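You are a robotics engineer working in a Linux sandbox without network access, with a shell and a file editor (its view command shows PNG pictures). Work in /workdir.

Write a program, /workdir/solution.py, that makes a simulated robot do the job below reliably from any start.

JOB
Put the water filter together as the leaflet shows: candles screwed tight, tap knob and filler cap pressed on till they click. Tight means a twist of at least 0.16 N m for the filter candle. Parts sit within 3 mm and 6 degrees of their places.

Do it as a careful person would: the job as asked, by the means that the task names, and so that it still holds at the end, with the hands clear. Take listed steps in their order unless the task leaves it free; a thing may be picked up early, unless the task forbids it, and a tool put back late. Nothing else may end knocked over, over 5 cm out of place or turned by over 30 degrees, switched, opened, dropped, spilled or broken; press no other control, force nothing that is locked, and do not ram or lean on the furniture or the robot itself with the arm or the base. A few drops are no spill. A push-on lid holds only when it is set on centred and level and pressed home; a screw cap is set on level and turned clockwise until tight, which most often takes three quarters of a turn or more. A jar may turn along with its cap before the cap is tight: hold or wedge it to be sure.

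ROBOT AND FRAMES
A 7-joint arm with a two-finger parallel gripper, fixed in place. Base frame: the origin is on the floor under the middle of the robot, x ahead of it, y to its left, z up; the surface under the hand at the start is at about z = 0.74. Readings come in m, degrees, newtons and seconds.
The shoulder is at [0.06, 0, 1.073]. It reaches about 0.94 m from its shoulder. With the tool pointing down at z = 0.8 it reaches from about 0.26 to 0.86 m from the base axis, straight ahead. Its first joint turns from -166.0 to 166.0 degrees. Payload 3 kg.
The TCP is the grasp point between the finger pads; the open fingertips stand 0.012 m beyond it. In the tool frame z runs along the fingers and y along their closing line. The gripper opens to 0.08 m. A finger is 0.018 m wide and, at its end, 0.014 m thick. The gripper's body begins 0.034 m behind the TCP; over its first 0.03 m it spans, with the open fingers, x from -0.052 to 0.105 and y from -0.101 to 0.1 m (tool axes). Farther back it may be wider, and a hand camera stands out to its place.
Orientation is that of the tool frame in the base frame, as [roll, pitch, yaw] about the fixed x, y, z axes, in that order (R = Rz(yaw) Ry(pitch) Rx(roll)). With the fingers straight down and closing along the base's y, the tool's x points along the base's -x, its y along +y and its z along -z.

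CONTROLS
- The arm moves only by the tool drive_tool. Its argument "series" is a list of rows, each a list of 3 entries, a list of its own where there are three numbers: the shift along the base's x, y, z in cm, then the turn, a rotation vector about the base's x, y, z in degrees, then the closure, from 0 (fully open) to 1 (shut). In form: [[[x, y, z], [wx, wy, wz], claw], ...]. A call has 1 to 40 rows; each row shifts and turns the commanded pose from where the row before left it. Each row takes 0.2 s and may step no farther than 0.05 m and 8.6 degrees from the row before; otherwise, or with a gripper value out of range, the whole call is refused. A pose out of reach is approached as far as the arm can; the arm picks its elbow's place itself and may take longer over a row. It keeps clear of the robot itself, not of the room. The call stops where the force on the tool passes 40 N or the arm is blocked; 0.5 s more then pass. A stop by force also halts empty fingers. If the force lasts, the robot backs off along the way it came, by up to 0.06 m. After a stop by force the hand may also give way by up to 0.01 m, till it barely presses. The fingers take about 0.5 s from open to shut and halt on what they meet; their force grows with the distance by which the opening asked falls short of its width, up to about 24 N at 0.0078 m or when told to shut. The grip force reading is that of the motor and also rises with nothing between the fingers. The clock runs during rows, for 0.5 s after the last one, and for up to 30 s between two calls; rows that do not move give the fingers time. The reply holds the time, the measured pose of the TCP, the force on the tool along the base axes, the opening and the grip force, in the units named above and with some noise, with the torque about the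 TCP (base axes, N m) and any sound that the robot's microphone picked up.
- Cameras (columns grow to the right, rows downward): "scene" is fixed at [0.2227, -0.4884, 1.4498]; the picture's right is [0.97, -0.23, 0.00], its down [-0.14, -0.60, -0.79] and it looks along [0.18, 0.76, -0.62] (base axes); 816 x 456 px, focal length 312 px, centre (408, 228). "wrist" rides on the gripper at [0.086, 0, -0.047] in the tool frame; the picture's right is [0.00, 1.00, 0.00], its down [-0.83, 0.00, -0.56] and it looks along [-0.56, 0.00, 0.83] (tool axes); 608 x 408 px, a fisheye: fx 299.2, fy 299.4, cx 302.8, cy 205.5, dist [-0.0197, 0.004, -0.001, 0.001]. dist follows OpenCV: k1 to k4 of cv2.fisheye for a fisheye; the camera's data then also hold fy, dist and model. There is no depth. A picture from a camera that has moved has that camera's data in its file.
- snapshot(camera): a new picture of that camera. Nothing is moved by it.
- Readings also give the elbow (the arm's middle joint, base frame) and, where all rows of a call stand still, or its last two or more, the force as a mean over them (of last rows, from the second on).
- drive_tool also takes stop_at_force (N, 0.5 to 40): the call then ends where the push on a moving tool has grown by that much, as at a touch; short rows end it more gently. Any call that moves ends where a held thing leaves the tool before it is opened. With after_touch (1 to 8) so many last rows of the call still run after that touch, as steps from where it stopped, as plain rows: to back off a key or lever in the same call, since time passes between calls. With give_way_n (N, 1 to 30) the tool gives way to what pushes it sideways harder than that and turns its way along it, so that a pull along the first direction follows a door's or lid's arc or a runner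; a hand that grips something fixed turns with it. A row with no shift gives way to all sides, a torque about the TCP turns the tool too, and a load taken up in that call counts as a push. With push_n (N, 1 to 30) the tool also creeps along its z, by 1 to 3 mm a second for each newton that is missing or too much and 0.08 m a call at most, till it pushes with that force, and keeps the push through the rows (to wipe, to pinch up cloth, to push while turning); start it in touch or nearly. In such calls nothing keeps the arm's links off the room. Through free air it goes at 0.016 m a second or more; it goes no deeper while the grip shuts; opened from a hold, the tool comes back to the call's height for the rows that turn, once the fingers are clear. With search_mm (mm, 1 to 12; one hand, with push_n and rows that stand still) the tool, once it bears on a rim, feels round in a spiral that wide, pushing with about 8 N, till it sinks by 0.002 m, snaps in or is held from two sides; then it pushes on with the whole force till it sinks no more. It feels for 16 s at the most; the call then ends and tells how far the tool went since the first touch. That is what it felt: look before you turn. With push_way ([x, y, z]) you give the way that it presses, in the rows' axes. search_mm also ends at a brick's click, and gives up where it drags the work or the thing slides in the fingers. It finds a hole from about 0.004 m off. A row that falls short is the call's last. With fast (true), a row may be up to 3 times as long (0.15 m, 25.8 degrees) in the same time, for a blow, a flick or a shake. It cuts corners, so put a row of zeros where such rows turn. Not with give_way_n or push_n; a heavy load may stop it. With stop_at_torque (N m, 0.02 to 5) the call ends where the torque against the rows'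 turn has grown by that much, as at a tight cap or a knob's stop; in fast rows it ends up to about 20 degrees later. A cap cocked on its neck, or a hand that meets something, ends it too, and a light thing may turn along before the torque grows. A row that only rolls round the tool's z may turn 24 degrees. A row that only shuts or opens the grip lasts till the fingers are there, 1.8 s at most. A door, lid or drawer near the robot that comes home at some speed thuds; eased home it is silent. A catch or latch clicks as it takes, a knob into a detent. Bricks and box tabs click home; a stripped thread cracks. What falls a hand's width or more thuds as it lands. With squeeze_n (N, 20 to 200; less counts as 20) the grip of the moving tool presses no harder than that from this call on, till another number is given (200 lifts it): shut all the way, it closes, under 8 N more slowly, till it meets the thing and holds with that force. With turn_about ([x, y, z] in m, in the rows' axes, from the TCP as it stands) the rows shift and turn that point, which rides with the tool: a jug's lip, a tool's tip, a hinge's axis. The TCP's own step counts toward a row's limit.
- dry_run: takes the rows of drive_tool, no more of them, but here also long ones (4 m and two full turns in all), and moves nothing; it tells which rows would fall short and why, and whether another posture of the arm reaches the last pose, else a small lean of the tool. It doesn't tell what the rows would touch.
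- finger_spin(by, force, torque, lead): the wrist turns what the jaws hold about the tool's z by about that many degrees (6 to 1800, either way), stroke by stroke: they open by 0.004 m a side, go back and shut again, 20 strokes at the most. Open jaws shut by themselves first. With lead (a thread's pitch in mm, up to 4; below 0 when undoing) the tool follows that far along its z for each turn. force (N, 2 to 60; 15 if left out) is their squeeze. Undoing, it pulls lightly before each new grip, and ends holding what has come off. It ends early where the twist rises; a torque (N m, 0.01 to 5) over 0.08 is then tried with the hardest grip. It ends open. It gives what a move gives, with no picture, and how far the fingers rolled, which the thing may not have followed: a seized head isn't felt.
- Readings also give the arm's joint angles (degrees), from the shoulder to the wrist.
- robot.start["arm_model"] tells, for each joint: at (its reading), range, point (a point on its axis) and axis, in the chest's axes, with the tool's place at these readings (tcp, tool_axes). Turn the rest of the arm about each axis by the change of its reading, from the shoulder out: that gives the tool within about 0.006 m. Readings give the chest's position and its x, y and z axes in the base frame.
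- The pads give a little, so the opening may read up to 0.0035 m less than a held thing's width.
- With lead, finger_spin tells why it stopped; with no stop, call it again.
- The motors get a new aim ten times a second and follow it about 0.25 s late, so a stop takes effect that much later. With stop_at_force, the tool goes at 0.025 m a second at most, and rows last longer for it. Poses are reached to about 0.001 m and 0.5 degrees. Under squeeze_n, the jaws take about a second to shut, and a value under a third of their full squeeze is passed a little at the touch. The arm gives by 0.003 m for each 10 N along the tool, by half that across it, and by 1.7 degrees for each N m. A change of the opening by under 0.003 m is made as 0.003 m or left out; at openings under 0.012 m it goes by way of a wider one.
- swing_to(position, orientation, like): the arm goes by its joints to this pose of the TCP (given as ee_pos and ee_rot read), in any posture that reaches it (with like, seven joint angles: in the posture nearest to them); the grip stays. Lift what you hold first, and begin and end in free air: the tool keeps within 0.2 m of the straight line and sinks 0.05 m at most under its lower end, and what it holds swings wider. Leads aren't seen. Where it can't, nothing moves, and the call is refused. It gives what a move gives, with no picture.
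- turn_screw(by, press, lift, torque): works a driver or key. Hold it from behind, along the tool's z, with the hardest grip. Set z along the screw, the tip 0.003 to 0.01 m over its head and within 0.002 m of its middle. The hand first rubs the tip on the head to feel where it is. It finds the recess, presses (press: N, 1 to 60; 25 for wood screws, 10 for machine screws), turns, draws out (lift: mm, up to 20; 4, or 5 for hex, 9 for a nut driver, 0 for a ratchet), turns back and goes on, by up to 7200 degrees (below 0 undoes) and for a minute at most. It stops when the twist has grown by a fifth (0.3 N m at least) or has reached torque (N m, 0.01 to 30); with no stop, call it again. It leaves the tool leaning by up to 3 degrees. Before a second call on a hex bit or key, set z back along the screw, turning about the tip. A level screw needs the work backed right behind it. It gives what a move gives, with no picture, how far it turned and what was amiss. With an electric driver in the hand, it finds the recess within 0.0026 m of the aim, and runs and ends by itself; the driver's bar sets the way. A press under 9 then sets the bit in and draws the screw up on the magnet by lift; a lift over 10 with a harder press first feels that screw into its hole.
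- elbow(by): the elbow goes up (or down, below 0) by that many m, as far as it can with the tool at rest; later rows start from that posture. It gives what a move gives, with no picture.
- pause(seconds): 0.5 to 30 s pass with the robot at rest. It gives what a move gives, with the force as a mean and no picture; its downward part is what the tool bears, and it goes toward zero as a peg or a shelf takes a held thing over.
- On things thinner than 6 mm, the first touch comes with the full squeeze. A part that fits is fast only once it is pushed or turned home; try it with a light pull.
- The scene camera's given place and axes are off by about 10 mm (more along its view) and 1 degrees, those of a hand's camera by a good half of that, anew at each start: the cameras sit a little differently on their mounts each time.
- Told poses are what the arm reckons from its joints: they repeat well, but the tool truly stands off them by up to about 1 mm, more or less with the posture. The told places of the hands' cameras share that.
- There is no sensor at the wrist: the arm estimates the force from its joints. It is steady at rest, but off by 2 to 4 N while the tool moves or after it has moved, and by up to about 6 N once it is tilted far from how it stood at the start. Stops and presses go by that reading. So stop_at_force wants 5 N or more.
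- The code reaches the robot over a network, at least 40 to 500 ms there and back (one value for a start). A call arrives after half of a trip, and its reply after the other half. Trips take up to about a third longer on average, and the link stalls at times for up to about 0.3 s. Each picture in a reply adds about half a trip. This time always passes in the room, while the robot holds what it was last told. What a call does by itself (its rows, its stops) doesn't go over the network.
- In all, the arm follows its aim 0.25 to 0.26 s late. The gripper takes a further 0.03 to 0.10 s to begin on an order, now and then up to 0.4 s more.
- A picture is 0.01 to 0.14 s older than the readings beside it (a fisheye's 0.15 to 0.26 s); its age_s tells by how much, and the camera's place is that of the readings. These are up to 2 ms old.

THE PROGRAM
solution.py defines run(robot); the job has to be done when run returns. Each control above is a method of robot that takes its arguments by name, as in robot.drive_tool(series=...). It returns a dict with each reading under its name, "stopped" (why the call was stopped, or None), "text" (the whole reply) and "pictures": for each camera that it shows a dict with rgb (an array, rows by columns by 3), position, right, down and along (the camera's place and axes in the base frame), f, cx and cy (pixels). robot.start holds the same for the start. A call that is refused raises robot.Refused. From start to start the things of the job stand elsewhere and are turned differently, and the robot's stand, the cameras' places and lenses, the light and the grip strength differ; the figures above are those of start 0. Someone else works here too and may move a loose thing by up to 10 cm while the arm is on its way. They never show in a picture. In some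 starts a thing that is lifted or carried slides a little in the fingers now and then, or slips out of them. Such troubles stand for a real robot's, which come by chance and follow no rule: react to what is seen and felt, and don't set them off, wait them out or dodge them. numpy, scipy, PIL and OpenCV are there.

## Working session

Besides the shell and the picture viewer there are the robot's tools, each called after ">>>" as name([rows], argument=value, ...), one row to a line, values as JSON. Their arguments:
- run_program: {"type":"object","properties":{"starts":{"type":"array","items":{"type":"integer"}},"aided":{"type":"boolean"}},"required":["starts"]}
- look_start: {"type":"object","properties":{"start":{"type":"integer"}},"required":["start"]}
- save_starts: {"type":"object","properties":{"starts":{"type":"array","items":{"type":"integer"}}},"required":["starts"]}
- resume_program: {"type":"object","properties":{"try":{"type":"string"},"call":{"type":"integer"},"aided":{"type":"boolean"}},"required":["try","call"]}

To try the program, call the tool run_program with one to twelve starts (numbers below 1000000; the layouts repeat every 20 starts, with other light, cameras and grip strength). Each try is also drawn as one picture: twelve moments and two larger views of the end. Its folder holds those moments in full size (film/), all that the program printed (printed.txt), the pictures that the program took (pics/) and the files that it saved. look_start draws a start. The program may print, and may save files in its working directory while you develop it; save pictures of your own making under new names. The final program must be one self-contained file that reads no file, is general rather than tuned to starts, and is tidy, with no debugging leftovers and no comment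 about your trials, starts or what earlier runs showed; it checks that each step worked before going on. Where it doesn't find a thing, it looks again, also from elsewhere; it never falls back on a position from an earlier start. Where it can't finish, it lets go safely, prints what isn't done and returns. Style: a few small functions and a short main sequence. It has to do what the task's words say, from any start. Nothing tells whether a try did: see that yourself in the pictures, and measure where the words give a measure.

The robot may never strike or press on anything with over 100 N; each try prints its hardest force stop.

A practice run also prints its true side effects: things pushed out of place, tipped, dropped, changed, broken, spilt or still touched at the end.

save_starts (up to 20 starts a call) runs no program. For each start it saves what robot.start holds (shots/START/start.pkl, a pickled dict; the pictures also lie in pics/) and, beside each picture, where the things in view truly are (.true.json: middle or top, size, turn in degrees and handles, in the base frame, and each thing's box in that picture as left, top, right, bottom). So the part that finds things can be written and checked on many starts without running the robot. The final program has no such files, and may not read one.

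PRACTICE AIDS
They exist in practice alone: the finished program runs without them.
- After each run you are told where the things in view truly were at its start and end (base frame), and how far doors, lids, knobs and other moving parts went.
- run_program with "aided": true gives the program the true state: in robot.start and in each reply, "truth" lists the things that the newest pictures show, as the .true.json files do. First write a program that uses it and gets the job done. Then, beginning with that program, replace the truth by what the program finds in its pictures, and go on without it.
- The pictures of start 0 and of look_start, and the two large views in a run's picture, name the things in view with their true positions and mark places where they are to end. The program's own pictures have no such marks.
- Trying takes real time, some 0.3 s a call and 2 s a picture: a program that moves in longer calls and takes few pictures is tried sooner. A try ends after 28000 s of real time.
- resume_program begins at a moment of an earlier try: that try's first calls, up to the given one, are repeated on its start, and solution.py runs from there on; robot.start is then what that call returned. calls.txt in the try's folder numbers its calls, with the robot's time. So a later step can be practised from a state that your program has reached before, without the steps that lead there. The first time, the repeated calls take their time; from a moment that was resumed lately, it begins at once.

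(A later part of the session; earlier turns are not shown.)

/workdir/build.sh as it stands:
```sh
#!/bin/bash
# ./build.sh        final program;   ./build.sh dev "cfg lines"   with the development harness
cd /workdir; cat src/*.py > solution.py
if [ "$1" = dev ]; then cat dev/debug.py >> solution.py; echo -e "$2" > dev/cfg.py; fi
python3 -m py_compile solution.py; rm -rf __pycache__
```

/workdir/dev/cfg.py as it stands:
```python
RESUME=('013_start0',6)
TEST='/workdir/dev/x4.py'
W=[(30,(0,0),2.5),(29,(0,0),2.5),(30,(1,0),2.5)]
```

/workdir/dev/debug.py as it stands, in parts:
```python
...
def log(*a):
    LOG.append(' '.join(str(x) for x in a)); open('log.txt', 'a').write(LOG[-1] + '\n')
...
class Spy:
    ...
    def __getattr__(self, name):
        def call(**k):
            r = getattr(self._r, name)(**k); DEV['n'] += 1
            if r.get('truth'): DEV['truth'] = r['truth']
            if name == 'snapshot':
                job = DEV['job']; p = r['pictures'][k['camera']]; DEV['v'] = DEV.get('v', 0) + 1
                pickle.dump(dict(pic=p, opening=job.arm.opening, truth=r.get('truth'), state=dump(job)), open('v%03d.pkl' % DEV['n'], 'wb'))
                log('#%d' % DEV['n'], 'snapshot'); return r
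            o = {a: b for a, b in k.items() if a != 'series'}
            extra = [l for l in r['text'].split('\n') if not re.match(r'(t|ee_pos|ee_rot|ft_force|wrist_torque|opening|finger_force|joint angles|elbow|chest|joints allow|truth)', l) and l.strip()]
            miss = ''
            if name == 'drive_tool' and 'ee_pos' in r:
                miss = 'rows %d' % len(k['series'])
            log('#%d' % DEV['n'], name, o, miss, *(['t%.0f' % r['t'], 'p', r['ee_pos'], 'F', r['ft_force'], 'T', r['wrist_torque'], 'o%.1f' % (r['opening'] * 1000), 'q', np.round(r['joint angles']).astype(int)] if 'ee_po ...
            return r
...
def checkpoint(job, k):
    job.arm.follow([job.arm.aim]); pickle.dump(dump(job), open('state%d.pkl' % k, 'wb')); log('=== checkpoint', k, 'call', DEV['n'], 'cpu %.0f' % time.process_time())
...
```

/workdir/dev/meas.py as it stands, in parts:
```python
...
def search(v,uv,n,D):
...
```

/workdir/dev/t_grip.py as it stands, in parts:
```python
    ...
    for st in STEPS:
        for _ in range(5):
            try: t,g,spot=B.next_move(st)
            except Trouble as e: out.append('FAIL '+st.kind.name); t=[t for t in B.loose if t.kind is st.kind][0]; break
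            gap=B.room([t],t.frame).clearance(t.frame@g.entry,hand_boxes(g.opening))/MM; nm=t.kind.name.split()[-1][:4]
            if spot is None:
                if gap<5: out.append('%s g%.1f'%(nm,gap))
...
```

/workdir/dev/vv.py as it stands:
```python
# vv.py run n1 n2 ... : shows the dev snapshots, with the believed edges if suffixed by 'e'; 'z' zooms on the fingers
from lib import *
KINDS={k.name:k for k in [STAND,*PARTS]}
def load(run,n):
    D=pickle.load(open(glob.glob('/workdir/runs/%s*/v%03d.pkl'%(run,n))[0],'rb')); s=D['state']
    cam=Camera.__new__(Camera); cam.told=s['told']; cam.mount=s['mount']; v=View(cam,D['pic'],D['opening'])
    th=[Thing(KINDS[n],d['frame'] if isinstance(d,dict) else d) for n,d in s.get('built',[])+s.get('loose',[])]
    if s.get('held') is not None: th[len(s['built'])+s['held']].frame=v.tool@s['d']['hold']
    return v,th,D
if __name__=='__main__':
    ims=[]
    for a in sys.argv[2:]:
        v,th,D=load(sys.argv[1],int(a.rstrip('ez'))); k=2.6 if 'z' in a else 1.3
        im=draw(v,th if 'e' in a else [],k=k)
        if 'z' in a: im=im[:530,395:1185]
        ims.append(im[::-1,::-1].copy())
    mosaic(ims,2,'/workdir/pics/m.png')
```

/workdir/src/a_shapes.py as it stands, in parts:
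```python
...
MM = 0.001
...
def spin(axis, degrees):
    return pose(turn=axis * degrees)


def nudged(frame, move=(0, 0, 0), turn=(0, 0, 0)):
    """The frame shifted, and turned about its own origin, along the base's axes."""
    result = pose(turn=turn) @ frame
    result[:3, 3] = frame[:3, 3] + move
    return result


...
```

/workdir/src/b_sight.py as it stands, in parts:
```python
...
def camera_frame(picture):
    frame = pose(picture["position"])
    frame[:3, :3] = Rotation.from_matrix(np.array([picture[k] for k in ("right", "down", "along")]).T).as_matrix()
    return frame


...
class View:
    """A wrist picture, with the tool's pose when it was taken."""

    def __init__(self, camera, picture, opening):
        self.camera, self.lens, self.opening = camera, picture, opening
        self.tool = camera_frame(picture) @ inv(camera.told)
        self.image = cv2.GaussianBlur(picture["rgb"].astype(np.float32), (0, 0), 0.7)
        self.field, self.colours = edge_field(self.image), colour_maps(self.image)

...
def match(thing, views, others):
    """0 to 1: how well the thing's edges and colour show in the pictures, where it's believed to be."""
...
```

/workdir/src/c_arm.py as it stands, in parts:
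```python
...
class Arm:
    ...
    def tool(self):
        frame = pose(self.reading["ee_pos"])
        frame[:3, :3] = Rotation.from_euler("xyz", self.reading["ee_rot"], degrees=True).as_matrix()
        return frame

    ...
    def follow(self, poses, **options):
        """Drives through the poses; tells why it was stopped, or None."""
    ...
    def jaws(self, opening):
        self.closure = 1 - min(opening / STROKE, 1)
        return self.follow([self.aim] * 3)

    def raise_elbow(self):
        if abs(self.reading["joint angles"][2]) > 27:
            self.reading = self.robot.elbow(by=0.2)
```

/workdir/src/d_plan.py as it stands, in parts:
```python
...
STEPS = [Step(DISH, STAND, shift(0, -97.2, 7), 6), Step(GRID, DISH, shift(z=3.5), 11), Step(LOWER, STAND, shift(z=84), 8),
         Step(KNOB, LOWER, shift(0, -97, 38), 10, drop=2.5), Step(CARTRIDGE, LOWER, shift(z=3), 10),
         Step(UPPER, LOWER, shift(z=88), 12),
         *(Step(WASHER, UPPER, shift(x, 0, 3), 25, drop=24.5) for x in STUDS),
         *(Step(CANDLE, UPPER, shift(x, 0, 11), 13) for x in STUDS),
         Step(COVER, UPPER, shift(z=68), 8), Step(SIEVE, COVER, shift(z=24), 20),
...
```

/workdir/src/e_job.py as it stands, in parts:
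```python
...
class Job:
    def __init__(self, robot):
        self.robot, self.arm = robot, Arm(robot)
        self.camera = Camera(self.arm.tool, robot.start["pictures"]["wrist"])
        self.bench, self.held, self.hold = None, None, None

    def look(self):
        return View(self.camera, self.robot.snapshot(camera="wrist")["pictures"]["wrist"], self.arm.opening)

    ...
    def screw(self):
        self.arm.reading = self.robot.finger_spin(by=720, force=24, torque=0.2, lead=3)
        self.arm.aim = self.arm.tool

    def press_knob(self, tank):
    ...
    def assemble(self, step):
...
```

View /workdir/pics/m.png

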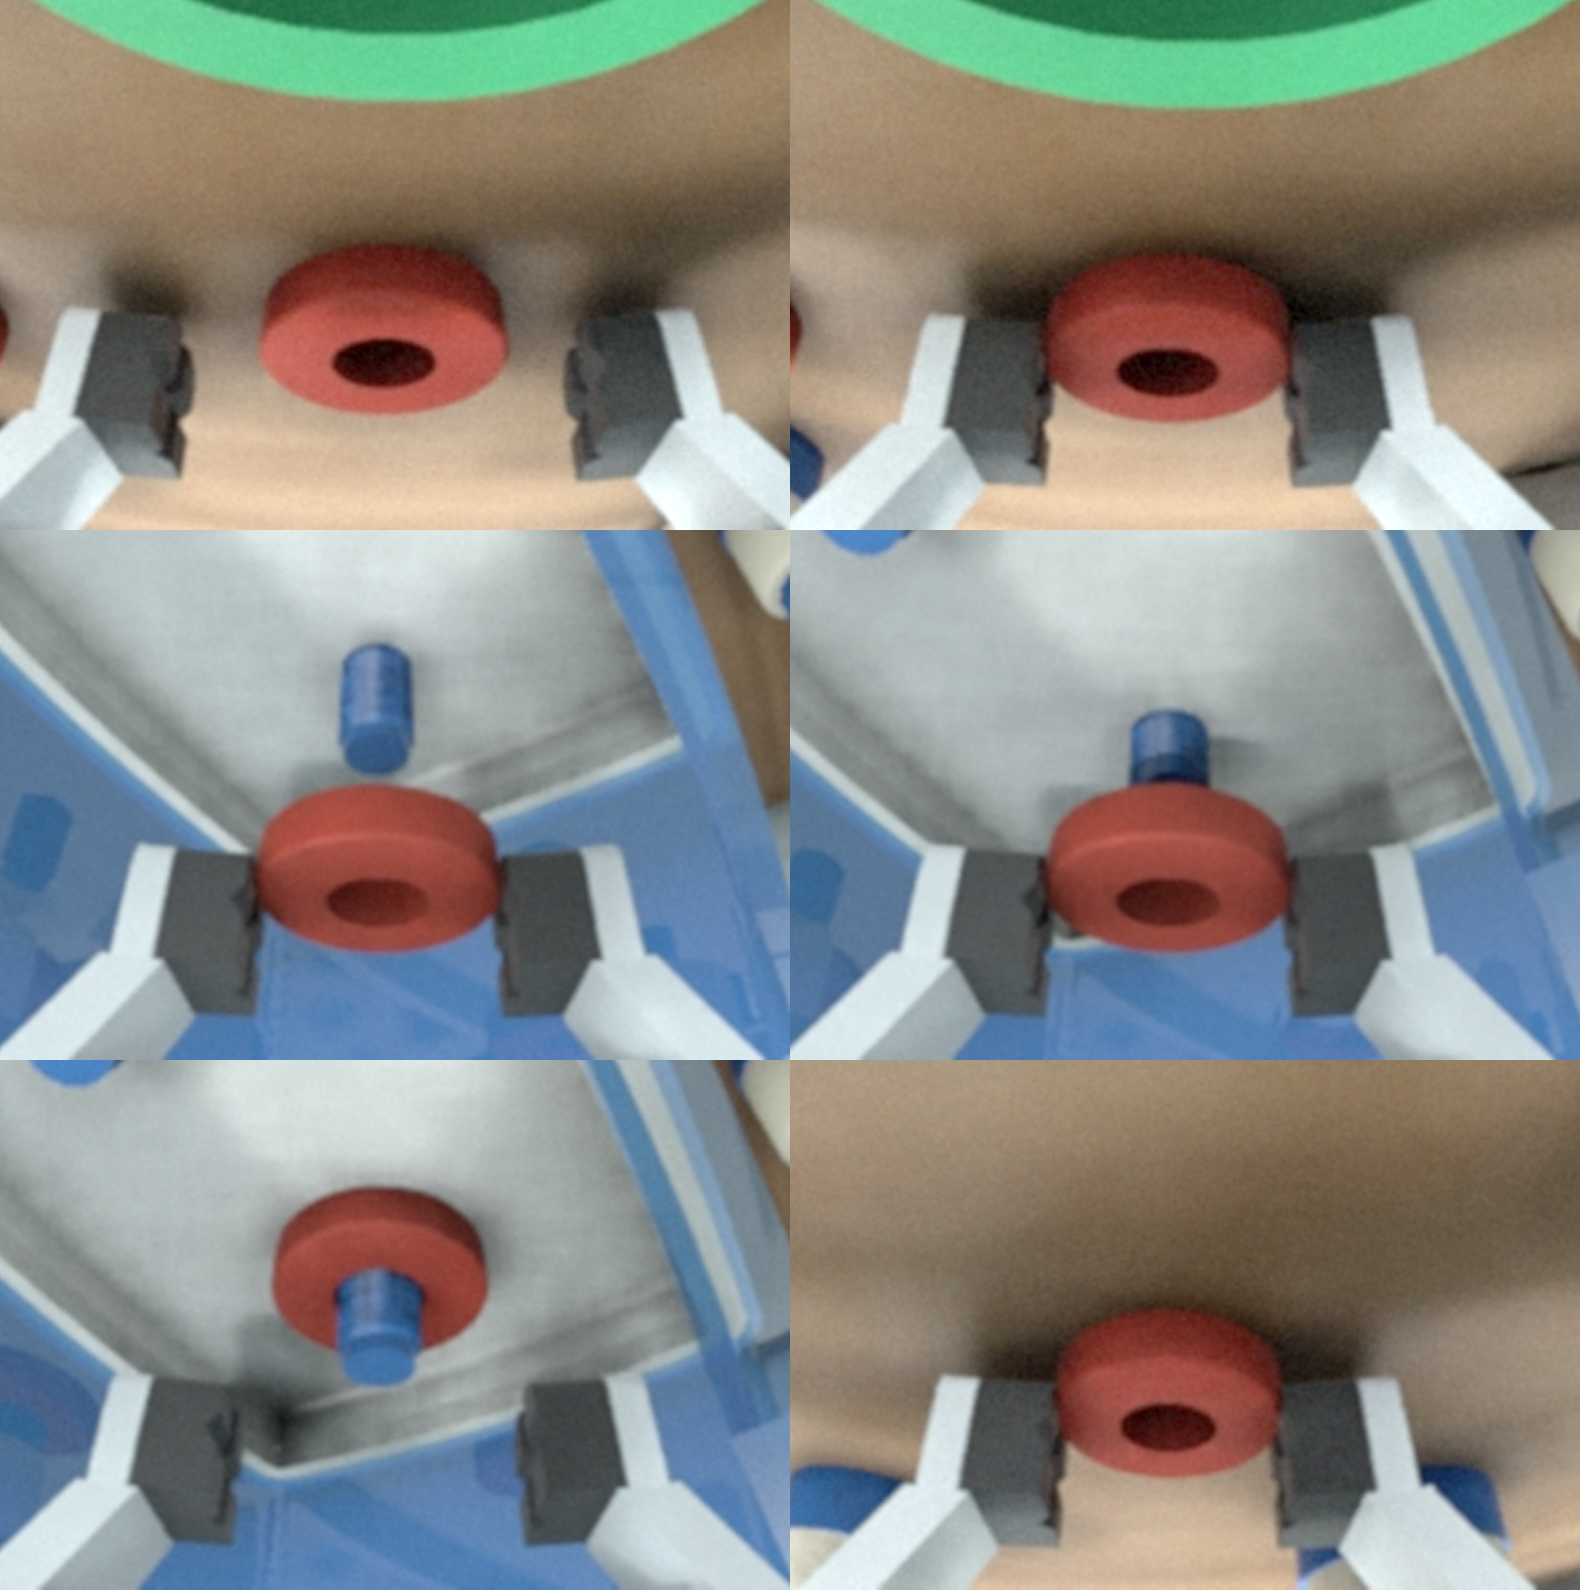

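```bash
cd /workdir/dev; cat > /tmp/a.py <<'E'
from vv import *
np.set_printoptions(suppress=True,linewidth=200,precision=5)
for n in (148,150,153,155,157,169,172,185,189):
    v,th,D=load('014',n); p=D['pic']
    print(n,{k:p[k] for k in p if k in('position','right','down','along','age_s')})
    print('   tool',v.tool[:3,3], Rotation.from_matrix(v.tool[:3,:3]).as_euler('xyz',degrees=True).round(2))
print(D['state']['told'])
E
cp /tmp/a.py t_x.py; python3 t_x.py; grep -n "15[2-6]\|17[0-2]" ../runs/014_start0/calls.txt | cut -c1-300 | head -20
```

```text
148 {'position': array([0.4898, 0.2968, 0.8057]), 'right': array([-0.7063,  0.7079,  0.0028]), 'down': array([0.5877, 0.5842, 0.5598]), 'along': array([ 0.3946,  0.3971, -0.8286]), 'age_s': 0.196}
   tool [0.54954 0.35733 0.75763] [ 179.84   -0.18 -135.07]
150 {'position': array([0.4898, 0.2966, 0.8053]), 'right': array([-0.7056,  0.7086, -0.0017]), 'down': array([0.5853, 0.5842, 0.5623]), 'along': array([ 0.3994,  0.3958, -0.827 ]), 'age_s': 0.193}
   tool [0.54986 0.35702 0.75748] [-179.9    -0.01 -135.13]
153 {'position': array([0.4946, 0.5299, 1.0192]), 'right': array([-0.9685, -0.2491,  0.0041]), 'down': array([-0.2045,  0.8046,  0.5576]), 'along': array([-0.1422,  0.5392, -0.8302]), 'age_s': 0.196}
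   tool [0.47276 0.61196 0.9709 ] [179.77  -0.34 -75.58]
155 {'position': array([0.4949, 0.5309, 1.0034]), 'right': array([-0.9684, -0.2494,  0.0042]), 'down': array([-0.2048,  0.8045,  0.5575]), 'along': array([-0.1424,  0.5391, -0.8302]), 'age_s': 0.205}
   tool [0.47303 0.61295 0.9551 ] [179.77  -0.34 -75.56]
157 {'position': array([0.4946, 0.5305, 1.0026]), 'right': array([-0.9684, -0.2492,  0.0001]), 'down': array([-0.2058,  0.7997,  0.5641]), 'along': array([-0.1407,  0.5463, -0.8257]), 'age_s': 0.186}
   tool [0.47284 0.61297 0.95497] [-180.      0.12  -75.57]
169 {'position': array([0.5381, 0.488 , 1.0183]), 'right': array([-0.9681, -0.25  ,  0.0127]), 'down': array([-0.1998,  0.8026,  0.562 ]), 'along': array([-0.1506,  0.5416, -0.827 ]), 'age_s': 0.194}
   tool [0.51572 0.57019 0.97047] [179.28  -0.03 -75.53]
172 {'position': array([0.5374, 0.4876, 1.0022]), 'right': array([-0.9681, -0.2504,  0.0005]), 'down': array([-0.2062,  0.7987,  0.5653]), 'along': array([-0.1419,  0.5471, -0.825 ]), 'age_s': 0.196}
   tool [0.51551 0.57011 0.95469] [179.98   0.19 -75.51]
185 {'position': array([0.4751, 0.5508, 1.0187]), 'right': array([0.2681, 0.9633, 0.0115]), 'down': array([ 0.7928, -0.2273,  0.5655]), 'along': array([ 0.5473, -0.1426, -0.8247]), 'age_s': 0.21}
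   tool [0.55764 0.52893 0.97123] [179.35   0.21 164.44]
189 {'position': array([0.4749, 0.5525, 1.0027]), 'right': array([0.268 , 0.9634, 0.0017]), 'down': array([ 0.7946, -0.222 ,  0.5652]), 'along': array([ 0.5449, -0.1501, -0.8249]), 'age_s': 0.202}
   tool [0.5573  0.5302  0.95519] [179.91   0.19 164.45]
[[ 0.00013 -0.82684 -0.56243  0.0852 ]
 [ 1.       0.00005  0.00016 -0.00053]
 [-0.00011 -0.56243  0.82684 -0.0478 ]
 [ 0.       0.       0.       1.     ]]
69:69 156.4 s drive_tool
70:70 156.8 s snapshot
79:79 171.0 s drive_tool
80:80 172.1 s drive_tool
152:152 350.5 s drive_tool
153:153 350.9 s snapshot
154:154 353.8 s drive_tool
155:155 354.2 s snapshot
156:156 356.0 s drive_tool
170:170 389.2 s drive_tool
171:171 392.1 s drive_tool
172:172 392.5 s snapshot
```

```bash
cd /workdir/dev; cat > t_x.py <<'E'
from vv import *
import re
np.set_printoptions(suppress=True,linewidth=200,precision=2)
A=[];B=[];N=[]
for run in ('008','013','014'):
    p=None
    for l in open(glob.glob('/workdir/runs/%s*/log.txt'%run)[0]):
        m=re.search(r' p (\[[^]]*\])',l)
        if m: p=np.array(eval(m.group(1)))
        m=re.match(r'#(\d+) snapshot',l)
        if m and p is not None:
            D=pickle.load(open(glob.glob('/workdir/runs/%s*/v%03d.pkl'%(run,int(m.group(1))))[0],'rb')); C=camera_frame(D['pic']); R=C[:3,:3]@D['state']['told'][:3,:3].T
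            A.append(np.c_[np.eye(3),R]); B.append(C[:3,3]-p); N.append((run,m.group(1),p))
x=np.linalg.lstsq(np.vstack(A),np.concatenate(B),rcond=None)[0]; print(x*1000)
r=(np.concatenate(B)-np.vstack(A)@x).reshape(-1,3)*1000; print(r.std(0),np.abs(r).max(0))
for n,e in list(zip(N,r))[::3]: print(n,e)
E
python3 t_x.py
```

```text
[  0.5   -0.39   0.79  85.81  -0.05 -47.27]
[0.16 0.2  0.17] [0.43 1.   0.36]
('008', '2', array([0.3 , 0.35, 1.1 ])) [-0.03 -0.12 -0.2 ]
('008', '8', array([0.35, 0.7 , 1.01])) [-0.03 -0.08 -0.04]
('008', '14', array([0.54, 0.4 , 1.  ])) [-0.13  0.01 -0.02]
('008', '21', array([0.28, 0.46, 0.84])) [ 0.03  0.12 -0.06]
('008', '38', array([0.41, 0.52, 0.82])) [-0.04  0.03 -0.19]
('008', '50', array([0.43, 0.49, 0.8 ])) [ 0.12 -0.13  0.01]
('008', '67', array([0.22, 0.69, 0.82])) [-0.06 -0.02 -0.09]
('013', '83', array([0.65, 0.2 , 0.83])) [-0.43  1.   -0.36]
('013', '94', array([0.44, 0.5 , 0.88])) [-0.22 -0.09  0.05]
('013', '107', array([0.29, 0.55, 0.81])) [0.16 0.09 0.04]
('013', '116', array([0.52, 0.57, 0.95])) [ 0.11 -0.11 -0.12]
('013', '129', array([0.35, 0.77, 0.88])) [0.29 0.1  0.22]
('013', '139', array([0.48, 0.54, 0.97])) [-0.07  0.27 -0.02]
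('013', '149', array([0.55, 0.36, 0.76])) [ 0.03 -0.08  0.24]
('013', '158', array([0.47, 0.61, 1.01])) [-0.03  0.21 -0.19]
('014', '150', array([0.55, 0.36, 0.76])) [ 0.13 -0.3   0.02]
('014', '157', array([0.47, 0.61, 0.95])) [ 0.15  0.07 -0.29]
('014', '164', array([0.6 , 0.31, 0.76])) [-0.18 -0.16 -0.18]
('014', '172', array([0.52, 0.57, 0.95])) [ 0.21 -0.09  0.03]
('014', '178', array([0.64, 0.27, 0.83])) [-0.03 -0.07  0.33]
('014', '185', array([0.56, 0.53, 0.97])) [0.19 0.08 0.36]
('014', '193', array([0.56, 0.53, 0.99])) [-0.12 -0.24 -0.24]
```

```bash
cd /workdir; python3 - <<'E'
s=open('src/b_sight.py').read()
s=s.replace('''    def __init__(self, camera, picture, opening):
        self.camera, self.lens, self.opening = camera, picture, opening
        self.tool = camera_frame(picture) @ inv(camera.told)
''','''    def __init__(self, camera, picture, reading):
        self.camera, self.lens, self.opening = camera, picture, reading["opening"]
        self.tool = camera_frame(picture) @ inv(camera.told)
        self.tool[:3, 3] = reading["ee_pos"]
''')
open('src/b_sight.py','w').write(s)
s=open('src/e_job.py').read()
s=s.replace('["wrist"], self.arm.opening)','["wrist"], self.arm.reading)')
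s=s.replace('''        self.arm.reading = self.robot.finger_spin(by=720, force=24, torque=0.2, lead=3)
''','''        self.arm.reading = self.robot.finger_spin(by=720, force=24, torque=0.2, lead=3)
        self.look()
''')
open('src/e_job.py','w').write(s)
s=open('dev/debug.py').read()
s=s.replace("dict(pic=p, opening=job.arm.opening,","dict(pic=p, opening=job.arm.opening, ee_pos=job.arm.reading['ee_pos'],")
open('dev/debug.py','w').write(s)
s=open('dev/vv.py').read()
s=s.replace("v=View(cam,D['pic'],D['opening'])","v=View(cam,D['pic'],dict(opening=D['opening'],ee_pos=D.get('ee_pos',(camera_frame(D['pic'])@inv(cam.told))[:3,3])))")
open('dev/vv.py','w').write(s)
s=open('src/c_arm.py').read()
s=s.replace('''            self.reading = self.robot.elbow(by=0.2)
''','''            self.robot.elbow(by=0.2)
            self.follow([self.aim] * 3)
''')
open('src/c_arm.py','w').write(s)
E
cat > dev/x5.py <<'E'
b=np.array([0.5,-0.39,0.79])*MM
for t in job.bench.things: t.frame=nudged(t.frame, spin(Z,0)[:3,:3]@(-b))
job.camera.mount[:3,3]+=np.array([0.6,0.48,0.53])*MM
job.assemble(STEPS[9]); checkpoint(job,10)
E
./build.sh dev "RESUME=('014_start0',9)\nTEST='/workdir/dev/x5.py'"
```

```text
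(no output)
```

>>> resume_program(try="014_start0", call=194, aided=true)

```text
start 0: the program ran to its end; ended at 523 s after 18 calls; force stops 0; side effects: none; picture: runs/015_start0/film.png
truly, at the start (base frame, m): drip dish middle [0.324, 0.45, 0.747], turned -34.0 degrees; drip grid middle [0.429, 0.383, 0.749], turned -34.0 degrees; clear lower tank middle [0.231, 0.699, 0.79], turned -44.0 degrees; mineral cartridge middle [0.292, 0.549, 0.778], turned -42.0 degrees; blue upper tank middle [0.393, 0.799, 0.778], turned -66.0 degrees; red sealing washer middle [0.55, 0.358, 0.744], turned -12.0 degrees; red sealing washer middle [0.605, 0.31, 0.744], turned -53.0 degrees; red sealing washer middle [0.643, 0.27, 0.744], turned -40.0 degrees; filter cover middle [0.758, 0.42, 0.762], turned -54.0 degrees; green filler sieve middle [0.484, 0.293, 0.755], turned -56.0 degrees; blue tap knob middle [0.654, 0.199, 0.749], turned -48.0 degrees; filter candle middle [0.602, 0.422, 0.777], turned -52.0 degrees; filter candle middle [0.662, 0.335, 0.777], turned -54.0 degrees; filter candle middle [0.725, 0.255, 0.777], turned -61.0 degrees; blue filler cap middle [0.561, 0.223, 0.754], turned -45.0 degrees; filter stand middle [0.488, 0.545, 0.785], turned -45.0 degrees
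truly, at the end (base frame, m): drip dish middle [0.446, 0.503, 0.754], turned -45.0 degrees; drip grid middle [0.446, 0.502, 0.76], turned -45.0 degrees; clear lower tank middle [0.495, 0.551, 0.874], turned -45.0 degrees; mineral cartridge middle [0.517, 0.571, 0.866], turned -92.0 degrees; blue upper tank middle [0.515, 0.572, 0.95], turned -45.0 degrees; red sealing washer middle [0.516, 0.571, 0.92], turned -122.0 degrees; red sealing washer middle [0.557, 0.529, 0.92], turned -91.0 degrees; filter cover middle [0.758, 0.42, 0.762], turned -54.0 degrees; green filler sieve middle [0.484, 0.293, 0.755], turned -56.0 degrees; blue tap knob middle [0.447, 0.503, 0.871], turned 12.0 degrees; filter candle middle [0.293, 0.646, 0.777], turned -42.0 degrees; filter candle middle [0.473, 0.614, 0.963], turned -24.0 degrees; filter candle middle [0.725, 0.255, 0.777], turned -61.0 degrees; blue filler cap middle [0.561, 0.223, 0.754], turned -45.0 degrees; filter stand middle [0.488, 0.545, 0.785], turned -45.0 degrees
```

```bash
cd /workdir; cut -c1-700 runs/015*/log.txt
```

```text
#195 drive_tool {} rows 27 t443 p [0.6621, 0.3346, 0.8859] F [0.8, -0.2, -0.1] T [0.07, 0.08, -0.11] o44.7 q [ 18  38  13  93 -10  51 -40] 
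#196 snapshot
   . hover candle m0.73 S [269.9 -62.7  -0.8] up [ 0. -0.] yaw -0.1 H [ -1.3  -0.  146.9] err [-0.8  1.  -1. ] tilt 0
#197 drive_tool {'stop_at_force': 6} rows 20 t449 p [0.6606, 0.3355, 0.8122] F [-0.2, -0.4, -1.0] T [0.06, 0.08, -0.11] o44.7 q [ 19  45  12  93 -12  44 -38] 
#198 drive_tool {} rows 3 t450 p [0.6607, 0.3354, 0.8125] F [0.6, -0.8, -0.6] T [0.13, 0.15, -0.21] o23.0 q [ 19  44  12  93 -12  44 -38] 
#199 snapshot
   . before candle m0.57 S [269.9 -62.7  -0.8] up [ 0. -0.] yaw -0.1 H [-0.8 -0.3 73.5] err [-0.8  1.  -1. ] tilt 0
   . gripped candle m0.68 S [269.6 -63.   -0.8] up [-0.  0.] yaw -0.1 H [-0.7  0.1 73.5] err [-1.2  0.9 -1. ] tilt 0
   . free candle m0.71 S [270.  -63.4   0.1] up [-0.3 -0.2] yaw -0.1 H [-0.1 -0.1 72.6] err [-1.5  0.4 -0.1] tilt 0
#200 drive_tool {} rows 6 t453 p [0.6612, 0.336, 0.8423] F [-0.4, 0.0, -2.3] T [-0.08, -0.1, -0.13] o23.0 q [ 19  42  12  93 -11  46 -39] 
#201 drive_tool {} rows 26 t459 p [0.4734, 0.6138, 1.0191] F [-0.1, -0.7, -0.4] T [-0.06, -0.11, 0.07] o23.0 q [ 40  41  24  68 -16  74 -41] 
#202 snapshot
   . carried candle m0.63 S [-60.1   0.4 205.8] up [0.1 0.5] yaw 29.7 H [-0.6  0.1 73.5] err [-1.1  0.2 -1.4] tilt 0
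   . free candle m0.67 S [-59.9   0.4 205.3] up [-0.9  0.6] yaw 29.7 H [-0.5 -0.1 74. ] err [-1.3  0.6 -1.9] tilt 0
   . base0 tank m0.58 S [ -0.5   1.1 170.7] up [-0. -0.] yaw 0.1 H [ 50.2 -31.2 108.5] err [-0.7  0.3 -1.5] tilt 0
   . base1 tank m0.83 S [ -0.7   0.5 170.7] up [-0. -0.] yaw 0.2 H [ 50.3 -30.5 108.5] err [-1.4  0.1 -1.5] tilt 0
#203 drive_tool {'stop_at_force': 6} rows 7 t462 p [0.4726, 0.6135, 1.0104] F [1.0, -0.5, -0.7] T [0.12, 0.16, -0.16] o23.1 q [ 40  42  24  70 -16  73 -41] 
#204 drive_tool {'stop_at_force': 6} rows 10 t465 p [0.4725, 0.614, 1.0102] F [-0.5, 0.5, -0.8] T [-0.02, -0.08, -0.02] o23.1 q [ 40  41  24  70 -16  72 -40] 
#205 drive_tool {'stop_at_force': 5} rows 10 t468 p [0.4721, 0.6139, 1.0017] F [-0.5, -0.6, -0.9] T [0.06, -0.07, 0.03] o23.1 q [ 40  41  24  71 -16  71 -40] stopped in row 6: FORCE
   . in [-0.2  0.2  6.7] candle m0.00 S [-61.    0.2 188.4] up [ 0.1 -0.1] yaw 29.7 H [-0.7  0.1 73.5] err [-1.1  0.5 -0.8] tilt 0
#206 snapshot
#207 finger_spin {'by': 720, 'force': 24, 'torque': 0.2, 'lead': 3}  t517 p [0.4724, 0.6142, 0.9987] F [0.4, 0.2, -0.7] T [0.18, 0.06, -0.04] o36.8 q [ 40  42  24  71 -17  71 -40] |fingers rolled: 720.0|strokes: 6
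#208 snapshot
#209 drive_tool {} rows 3 t519 p [0.4724, 0.6142, 0.9987] F [0.4, 0.2, -0.9] T [0.17, 0.03, -0.04] o48.9 q [ 40  42  24  71 -17  71 -40] 
#210 drive_tool {} rows 7 t521 p [0.4724, 0.6136, 1.0482] F [1.0, 0.2, -1.5] T [0.09, 0.23, -0.17] o48.9 q [ 41  40  24  66 -16  77 -41] 
#211 snapshot
   . seat candle m0.42 S [-60.7   0.2 181.7] up [-0. -0.] yaw 29.7 H [ -1.3   0.1 126.7] err [-0.9  0.4 -4.5] tilt 0
   . seat free candle m0.68 S [-61.    0.6 184.1] up [-0.4  0.2] yaw 29.7 H [ -1.7  -0.1 124.3] err [-0.9  1.1 -2.1] tilt 0
   . seated candle m0.57 S [-61.8   1.1 181.7] up [-0. -0.] yaw 29.7 H [ -2.6  -0.1 126.7] err [-1.1  1.7 -4.5] tilt 0
#212 drive_tool {} rows 1 t523 p [0.4724, 0.6136, 1.0482] F [1.0, 0.3, -1.3] T [0.07, 0.23, -0.17] o48.9 q [ 41  40  24  66 -16  77 -41] 
=== checkpoint 10 call 212 cpu 2
```

```bash
cd /workdir; cat > dev/x5.py <<'E'
arm.aim=arm.tool
def tr(): log([(t['name'],t['centre'],t['yaw']) for t in DEV['truth'] if 'candle' in t['name'] or 'tank' in t['name']])
for k in range(2):
    arm.reading=robot.finger_spin(by=1440, force=24, torque=0.2, lead=1.5); log(arm.reading['text']); log(sorted(arm.reading)); job.look(); tr()
arm.aim=arm.tool
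arm.jaws(0)
for k in range(2):
    arm.follow([nudged(arm.aim,turn=-Z*2*(i+1)) for i in range(20)],stop_at_torque=0.2); log(arm.reading['ee_rot']); arm.follow([arm.aim]*4); job.look(); tr()
E
./build.sh dev "RESUME=('015_start0',10)\nTEST='/workdir/dev/x5.py'"
```

```text
(no output)
```

>>> resume_program(try="015_start0", call=207, aided=true)

```text
start 0: the program ran to its end; ended at 575 s after 11 calls; force stops 0; side effects: wf candle is still touched; picture: runs/016_start0/film.png
truly, at the start (base frame, m): drip dish middle [0.324, 0.45, 0.747], turned -34.0 degrees; drip grid middle [0.429, 0.383, 0.749], turned -34.0 degrees; clear lower tank middle [0.231, 0.699, 0.79], turned -44.0 degrees; mineral cartridge middle [0.292, 0.549, 0.778], turned -42.0 degrees; blue upper tank middle [0.393, 0.799, 0.778], turned -66.0 degrees; red sealing washer middle [0.55, 0.358, 0.744], turned -12.0 degrees; red sealing washer middle [0.605, 0.31, 0.744], turned -53.0 degrees; red sealing washer middle [0.643, 0.27, 0.744], turned -40.0 degrees; filter cover middle [0.758, 0.42, 0.762], turned -54.0 degrees; green filler sieve middle [0.484, 0.293, 0.755], turned -56.0 degrees; blue tap knob middle [0.654, 0.199, 0.749], turned -48.0 degrees; filter candle middle [0.602, 0.422, 0.777], turned -52.0 degrees; filter candle middle [0.662, 0.335, 0.777], turned -54.0 degrees; filter candle middle [0.725, 0.255, 0.777], turned -61.0 degrees; blue filler cap middle [0.561, 0.223, 0.754], turned -45.0 degrees; filter stand middle [0.488, 0.545, 0.785], turned -45.0 degrees
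truly, at the end (base frame, m): drip dish middle [0.446, 0.503, 0.754], turned -45.0 degrees; drip grid middle [0.446, 0.502, 0.76], turned -45.0 degrees; clear lower tank middle [0.495, 0.55, 0.874], turned -45.0 degrees; mineral cartridge middle [0.517, 0.571, 0.866], turned -91.0 degrees; blue upper tank middle [0.516, 0.572, 0.95], turned -44.0 degrees; red sealing washer middle [0.473, 0.613, 0.92], turned 48.0 degrees; red sealing washer middle [0.517, 0.571, 0.92], turned -121.0 degrees; red sealing washer middle [0.559, 0.529, 0.92], turned -90.0 degrees; filter cover middle [0.758, 0.42, 0.762], turned -54.0 degrees; green filler sieve middle [0.484, 0.293, 0.755], turned -56.0 degrees; blue tap knob middle [0.447, 0.503, 0.871], turned 12.0 degrees; filter candle middle [0.293, 0.646, 0.777], turned -42.0 degrees; filter candle middle [0.473, 0.614, 0.961], turned -33.0 degrees; filter candle middle [0.725, 0.255, 0.777], turned -61.0 degrees; blue filler cap middle [0.561, 0.223, 0.754], turned -45.0 degrees; filter stand middle [0.488, 0.545, 0.785], turned -45.0 degrees
```

```bash
cd /workdir; cut -c1-600 runs/016*/log.txt | grep -v "^truth\|^elbow\|^chest\|^joint"
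```

```text
#213 finger_spin {'by': 1440, 'force': 24, 'torque': 0.2, 'lead': 1.5}  t552 p [0.4721, 0.614, 0.9969] F [0.8, -0.8, -1.4] T [0.07, -0.02, -0.18] o36.3 q [ 36  43  30  71 -22  71 -80] |fingers rolled: 359.0|strokes: 5|stopped: the twist at the wrist rose to the torque asked for
t: 551.9
ee_pos: [0.4721, 0.614, 0.9969]
ee_rot: [179.9, -0.4, -33.4]
ft_force: [0.8, -0.8, -1.4]
mean force: [0.66, -0.83, -1.41]
wrist_torque: [0.07, -0.02, -0.18]
opening: 0.0363
finger_force: 0.2
fingers rolled: 359.0
strokes: 5
stopped: the twist at the wrist rose to the torque asked for
['chest axes', 'chest position', 'ee_pos', 'ee_rot', 'elbow', 'finger_force', 'fingers rolled', 'ft_force', 'joint angles', 'mean force', 'opening', 'pictures', 'stopped', 'strokes', 't', 'text', 'truth', 'wrist_torque']
#214 snapshot
[('clear lower tank', [0.495, 0.551, 0.874], -45.0), ('blue upper tank', [0.516, 0.572, 0.95], -44.0), ('filter candle', [0.293, 0.646, 0.777], -42.0), ('filter candle', [0.473, 0.614, 0.961], -33.0), ('filter candle', [0.725, 0.255, 0.777], -61.0)]
#215 finger_spin {'by': 1440, 'force': 24, 'torque': 0.2, 'lead': 1.5}  t565 p [0.4722, 0.614, 0.9969] F [0.5, -0.7, -1.8] T [0.0, 0.16, -0.05] o36.8 q [ 37  42  28  71 -20  71 -68] |fingers rolled: 2.0|strokes: 2|stopped: the twist at the wrist rose to the torque asked for
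t: 564.7
ee_pos: [0.4722, 0.614, 0.9969]
ee_rot: [179.9, -0.3, -46.2]
ft_force: [0.5, -0.7, -1.8]
mean force: [0.39, -0.65, -1.78]
wrist_torque: [0.0, 0.16, -0.05]
opening: 0.0368
finger_force: 0.1
fingers rolled: 2.0
strokes: 2
stopped: the twist at the wrist rose to the torque asked for
['chest axes', 'chest position', 'ee_pos', 'ee_rot', 'elbow', 'finger_force', 'fingers rolled', 'ft_force', 'joint angles', 'mean force', 'opening', 'pictures', 'stopped', 'strokes', 't', 'text', 'truth', 'wrist_torque']
#216 snapshot
[('clear lower tank', [0.495, 0.55, 0.874], -45.0), ('blue upper tank', [0.516, 0.572, 0.95], -44.0), ('filter candle', [0.293, 0.646, 0.777], -42.0), ('filter candle', [0.473, 0.614, 0.961], -32.0), ('filter candle', [0.725, 0.255, 0.777], -61.0)]
#217 drive_tool {} rows 3 t567 p [0.4722, 0.614, 0.9969] F [0.5, -0.6, -1.7] T [0.01, 0.17, -0.06] o22.7 q [ 37  42  28  71 -20  71 -68] 
#218 drive_tool {'stop_at_torque': 0.2} rows 20 t568 p [0.4722, 0.6141, 0.9969] F [-0.8, -0.1, -0.8] T [0.03, 0.01, -0.17] o22.8 q [ 38  42  28  71 -20  71 -67] stopped in row 3: the torque grew by the amount asked; the commanded pose is now the measured one
[180.0, -0.3, -47.5]
#219 drive_tool {} rows 4 t570 p [0.4722, 0.6141, 0.9969] F [-1.1, -0.3, -0.8] T [0.01, 0.0, -0.13] o22.7 q [ 38  42  28  71 -20  71 -67] 
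#220 snapshot
[('clear lower tank', [0.495, 0.551, 0.874], -45.0), ('blue upper tank', [0.516, 0.572, 0.95], -44.0), ('filter candle', [0.293, 0.646, 0.777], -42.0), ('filter candle', [0.473, 0.614, 0.961], -32.0), ('filter candle', [0.725, 0.255, 0.777], -61.0)]
#221 drive_tool {'stop_at_torque': 0.2} rows 20 t572 p [0.4722, 0.6142, 0.9969] F [0.8, -0.4, 0.1] T [0.03, 0.25, -0.18] o22.8 q [ 38  42  28  71 -20  71 -65] stopped in row 3: the torque grew by the amount asked; the commanded pose is now the measured one
[-180.0, -0.3, -49.3]
#222 drive_tool {} rows 4 t574 p [0.4722, 0.6142, 0.9969] F [0.9, -0.5, 0.0] T [0.05, 0.25, -0.16] o22.8 q [ 38  42  28  71 -20  71 -65] 
#223 snapshot
[('clear lower tank', [0.495, 0.55, 0.874], -45.0), ('blue upper tank', [0.516, 0.572, 0.95], -44.0), ('filter candle', [0.293, 0.646, 0.777], -42.0), ('filter candle', [0.473, 0.614, 0.961], -33.0), ('filter candle', [0.725, 0.255, 0.777], -61.0)]
```

```bash
cd /workdir; cat > dev/x5.py <<'E'
arm.aim=arm.tool
def tr(): log([(t['name'],t['centre'],t['yaw']) for t in DEV['truth'] if 'candle' in t['name'] and t['centre'][2]>0.9 or 'tank' in t['name']])
for tq in (0.08,0.12,0.16,0.2,0.25,0.3,0.4,0.5,0.7,1.0,1.5):
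    arm.reading=robot.finger_spin(by=720, force=24, torque=tq, lead=1.5); job.look(); tr()
log([t for t in DEV['truth'] if 'candle' in t['name'] and t['centre'][2]>0.9])
E
./build.sh dev "RESUME=('015_start0',10)\nTEST='/workdir/dev/x5.py'"
```

```text
(no output)
```

>>> resume_program(try="015_start0", call=207, aided=true)

```text
start 0: the program ran to its end; ended at 784 s after 22 calls; force stops 0; side effects: none; picture: runs/017_start0/film.png
truly, at the start (base frame, m): drip dish middle [0.324, 0.45, 0.747], turned -34.0 degrees; drip grid middle [0.429, 0.383, 0.749], turned -34.0 degrees; clear lower tank middle [0.231, 0.699, 0.79], turned -44.0 degrees; mineral cartridge middle [0.292, 0.549, 0.778], turned -42.0 degrees; blue upper tank middle [0.393, 0.799, 0.778], turned -66.0 degrees; red sealing washer middle [0.55, 0.358, 0.744], turned -12.0 degrees; red sealing washer middle [0.605, 0.31, 0.744], turned -53.0 degrees; red sealing washer middle [0.643, 0.27, 0.744], turned -40.0 degrees; filter cover middle [0.758, 0.42, 0.762], turned -54.0 degrees; green filler sieve middle [0.484, 0.293, 0.755], turned -56.0 degrees; blue tap knob middle [0.654, 0.199, 0.749], turned -48.0 degrees; filter candle middle [0.602, 0.422, 0.777], turned -52.0 degrees; filter candle middle [0.662, 0.335, 0.777], turned -54.0 degrees; filter candle middle [0.725, 0.255, 0.777], turned -61.0 degrees; blue filler cap middle [0.561, 0.223, 0.754], turned -45.0 degrees; filter stand middle [0.488, 0.545, 0.785], turned -45.0 degrees
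truly, at the end (base frame, m): drip dish middle [0.447, 0.503, 0.754], turned -45.0 degrees; drip grid middle [0.447, 0.502, 0.76], turned -45.0 degrees; clear lower tank middle [0.495, 0.551, 0.874], turned -45.0 degrees; mineral cartridge middle [0.517, 0.573, 0.866], turned -91.0 degrees; blue upper tank middle [0.516, 0.573, 0.95], turned -44.0 degrees; red sealing washer middle [0.516, 0.574, 0.92], turned -117.0 degrees; red sealing washer middle [0.56, 0.532, 0.92], turned -86.0 degrees; filter cover middle [0.758, 0.42, 0.762], turned -54.0 degrees; green filler sieve middle [0.484, 0.293, 0.755], turned -56.0 degrees; blue tap knob middle [0.448, 0.504, 0.871], turned 12.0 degrees; filter candle middle [0.293, 0.646, 0.777], turned -42.0 degrees; filter candle middle [0.473, 0.615, 0.961], turned -37.0 degrees; filter candle middle [0.725, 0.255, 0.777], turned -61.0 degrees; blue filler cap middle [0.561, 0.223, 0.754], turned -45.0 degrees; filter stand middle [0.488, 0.545, 0.785], turned -45.0 degrees
```

```bash
cd /workdir; cut -c1-500 runs/017*/log.txt | grep -v "snapshot"
```

```text
#213 finger_spin {'by': 720, 'force': 24, 'torque': 0.08, 'lead': 1.5}  t560 p [0.4719, 0.6143, 0.9969] F [0.3, 0.1, -0.6] T [0.04, 0.06, -0.12] o36.8 q [ 40  42  24  71 -17  71 -41] |fingers rolled: 356.0|strokes: 7|stopped: the twist at the wrist rose to the torque asked for
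[('clear lower tank', [0.494, 0.551, 0.874], -45.0), ('blue upper tank', [0.515, 0.573, 0.95], -44.0), ('filter candle', [0.472, 0.615, 0.961], -27.0)]
#215 finger_spin {'by': 720, 'force': 24, 'torque': 0.12, 'lead': 1.5}  t572 p [0.472, 0.6142, 0.9969] F [0.5, -0.4, -1.3] T [0.08, 0.06, -0.13] o35.8 q [ 41  42  23  71 -16  71 -37] |fingers rolled: 2.0|strokes: 2|stopped: the twist at the wrist rose to the torque asked for
[('clear lower tank', [0.494, 0.551, 0.874], -45.0), ('blue upper tank', [0.515, 0.573, 0.95], -44.0), ('filter candle', [0.473, 0.615, 0.961], -33.0)]
#217 finger_spin {'by': 720, 'force': 24, 'torque': 0.16, 'lead': 1.5}  t584 p [0.4723, 0.6145, 0.997] F [1.0, 0.1, 0.0] T [0.15, 0.19, -0.22] o35.8 q [ 41  42  22  71 -16  71 -34] |fingers rolled: 2.0|strokes: 2|stopped: the twist at the wrist rose to the torque asked for
[('clear lower tank', [0.494, 0.551, 0.874], -45.0), ('blue upper tank', [0.515, 0.572, 0.95], -45.0), ('filter candle', [0.473, 0.615, 0.961], -34.0)]
#219 finger_spin {'by': 720, 'force': 24, 'torque': 0.2, 'lead': 1.5}  t595 p [0.4721, 0.615, 0.9971] F [1.5, -0.4, -1.0] T [-0.09, 0.27, -0.2] o36.1 q [ 42  42  22  71 -16  71 -30] |fingers rolled: 2.0|strokes: 2|stopped: the twist at the wrist rose to the torque asked for
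[('clear lower tank', [0.494, 0.551, 0.874], -45.0), ('blue upper tank', [0.515, 0.573, 0.95], -44.0), ('filter candle', [0.473, 0.614, 0.961], -34.0)]
#221 finger_spin {'by': 720, 'force': 24, 'torque': 0.25, 'lead': 1.5}  t607 p [0.4726, 0.6144, 0.997] F [0.7, 0.7, -1.8] T [0.09, 0.14, -0.18] o36.3 q [ 42  41  21  71 -15  71 -23] |fingers rolled: 2.0|strokes: 2|stopped: the twist at the wrist rose to the torque asked for
[('clear lower tank', [0.495, 0.551, 0.874], -45.0), ('blue upper tank', [0.516, 0.572, 0.95], -44.0), ('filter candle', [0.473, 0.614, 0.961], -34.0)]
#223 finger_spin {'by': 720, 'force': 24, 'torque': 0.3, 'lead': 1.5}  t620 p [0.4727, 0.6146, 0.997] F [0.6, 0.0, -0.3] T [-0.01, 0.12, -0.12] o37.0 q [ 44  41  18  70 -12  71  -5] |fingers rolled: 11.0|strokes: 2|stopped: the twist at the wrist rose to the torque asked for
[('clear lower tank', [0.495, 0.551, 0.874], -45.0), ('blue upper tank', [0.516, 0.572, 0.95], -45.0), ('filter candle', [0.474, 0.615, 0.961], -34.0)]
#225 finger_spin {'by': 720, 'force': 24, 'torque': 0.4, 'lead': 1.5}  t635 p [0.473, 0.6142, 0.9971] F [0.2, 0.9, -1.2] T [-0.05, 0.08, -0.01] o36.0 q [ 44  41  17  70 -12  71  -3] |fingers rolled: 59.0|strokes: 2|stopped: the twist at the wrist rose to the torque asked for
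[('clear lower tank', [0.495, 0.551, 0.874], -45.0), ('blue upper tank', [0.516, 0.572, 0.95], -45.0), ('filter candle', [0.474, 0.614, 0.961], -35.0)]
#227 finger_spin {'by': 720, 'force': 24, 'torque': 0.5, 'lead': 1.5}  t675 p [0.4732, 0.6155, 0.9972] F [1.4, -0.6, -1.0] T [0.24, 0.24, -0.01] o36.3 q [ 42  42  21  70 -14  71 -24] |fingers rolled: 319.0|strokes: 5|stopped: it turns too hard, or the strokes slip, at about 0.43 N m
[('clear lower tank', [0.495, 0.551, 0.874], -45.0), ('blue upper tank', [0.516, 0.572, 0.95], -45.0), ('filter candle', [0.474, 0.615, 0.961], -36.0)]
#229 finger_spin {'by': 720, 'force': 24, 'torque': 0.7, 'lead': 1.5}  t701 p [0.4729, 0.614, 0.9972] F [1.0, 0.1, -1.2] T [0.03, 0.13, -0.1] o37.0 q [ 40  42  24  71 -16  70 -40] |fingers rolled: 144.0|strokes: 4|stopped: it turns too hard, or the strokes slip, at about 0.39 N m
[('clear lower tank', [0.495, 0.551, 0.874], -45.0), ('blue upper tank', [0.516, 0.572, 0.95], -44.0), ('filter candle', [0.474, 0.614, 0.961], -36.0)]
#231 finger_spin {'by': 720, 'force': 24, 'torque': 1.0, 'lead': 1.5}  t746 p [0.4729, 0.6152, 0.9966] F [1.2, -0.9, -2.1] T [0.14, 0.06, 0.05] o36.1 q [ 40  42  24  72 -16  70 -42] |fingers rolled: 344.0|strokes: 7|stopped: it turns too hard, or the strokes slip, at about 0.37 N m
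[('clear lower tank', [0.495, 0.551, 0.874], -45.0), ('blue upper tank', [0.517, 0.572, 0.95], -44.0), ('filter candle', [0.474, 0.615, 0.961], -37.0)]
#233 finger_spin {'by': 720, 'force': 24, 'torque': 1.5, 'lead': 1.5}  t783 p [0.4747, 0.6154, 0.9967] F [0.6, -0.4, -0.5] T [0.07, 0.05, 0.06] o36.3 q [49 40 11 72 -8 69 35] |fingers rolled: 226.0|strokes: 6|stopped: it turns too hard, or the strokes slip, at about 0.42 N m
[('clear lower tank', [0.495, 0.551, 0.874], -45.0), ('blue upper tank', [0.516, 0.573, 0.95], -44.0), ('filter candle', [0.473, 0.615, 0.961], -37.0)]
[{'name': 'filter candle', 'centre': [0.473, 0.615, 0.961], 'size': [0.04, 0.04, 0.074], 'yaw': -37.0, 'tilt': 0, 'foot_top_z': [0.924, 0.998]}]
```

```bash
cd /workdir; python3 - <<'E'
s=open('src/e_job.py').read()
s=s.replace('''        self.arm.reading = self.robot.finger_spin(by=720, force=24, torque=0.2, lead=3)
        self.look()
''','''        for _ in range(5):
            self.arm.reading = self.robot.finger_spin(by=1440, force=24, torque=0.26, lead=1.6)
            if self.arm.reading["stopped"] and self.arm.reading["fingers rolled"] < 30:
                break
''')
open('src/e_job.py','w').write(s)
E
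./build.sh dev "RESUME=('015_start0',10)"
```

```text
(no output)
```

>>> resume_program(try="015_start0", call=212, aided=true)

```text
start 0: the program ran to its end; ended at 914 s after 94 calls; force stops 0; side effects: none; picture: runs/018_start0/film.png
truly, at the start (base frame, m): drip dish middle [0.324, 0.45, 0.747], turned -34.0 degrees; drip grid middle [0.429, 0.383, 0.749], turned -34.0 degrees; clear lower tank middle [0.231, 0.699, 0.79], turned -44.0 degrees; mineral cartridge middle [0.292, 0.549, 0.778], turned -42.0 degrees; blue upper tank middle [0.393, 0.799, 0.778], turned -66.0 degrees; red sealing washer middle [0.55, 0.358, 0.744], turned -12.0 degrees; red sealing washer middle [0.605, 0.31, 0.744], turned -53.0 degrees; red sealing washer middle [0.643, 0.27, 0.744], turned -40.0 degrees; filter cover middle [0.758, 0.42, 0.762], turned -54.0 degrees; green filler sieve middle [0.484, 0.293, 0.755], turned -56.0 degrees; blue tap knob middle [0.654, 0.199, 0.749], turned -48.0 degrees; filter candle middle [0.602, 0.422, 0.777], turned -52.0 degrees; filter candle middle [0.662, 0.335, 0.777], turned -54.0 degrees; filter candle middle [0.725, 0.255, 0.777], turned -61.0 degrees; blue filler cap middle [0.561, 0.223, 0.754], turned -45.0 degrees; filter stand middle [0.488, 0.545, 0.785], turned -45.0 degrees
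truly, at the end (base frame, m): drip dish middle [0.446, 0.503, 0.754], turned -45.0 degrees; drip grid middle [0.446, 0.502, 0.76], turned -45.0 degrees; clear lower tank middle [0.494, 0.551, 0.874], turned -45.0 degrees; mineral cartridge middle [0.516, 0.572, 0.866], turned -92.0 degrees; blue upper tank middle [0.515, 0.572, 0.95], turned -46.0 degrees; filter cover middle [0.515, 0.572, 1.003], turned -45.0 degrees; green filler sieve middle [0.514, 0.571, 1.02], turned -48.0 degrees; blue tap knob middle [0.446, 0.504, 0.871], turned 11.0 degrees; blue filler cap middle [0.514, 0.571, 1.044], turned -16.0 degrees; filter stand middle [0.488, 0.545, 0.785], turned -45.0 degrees
```

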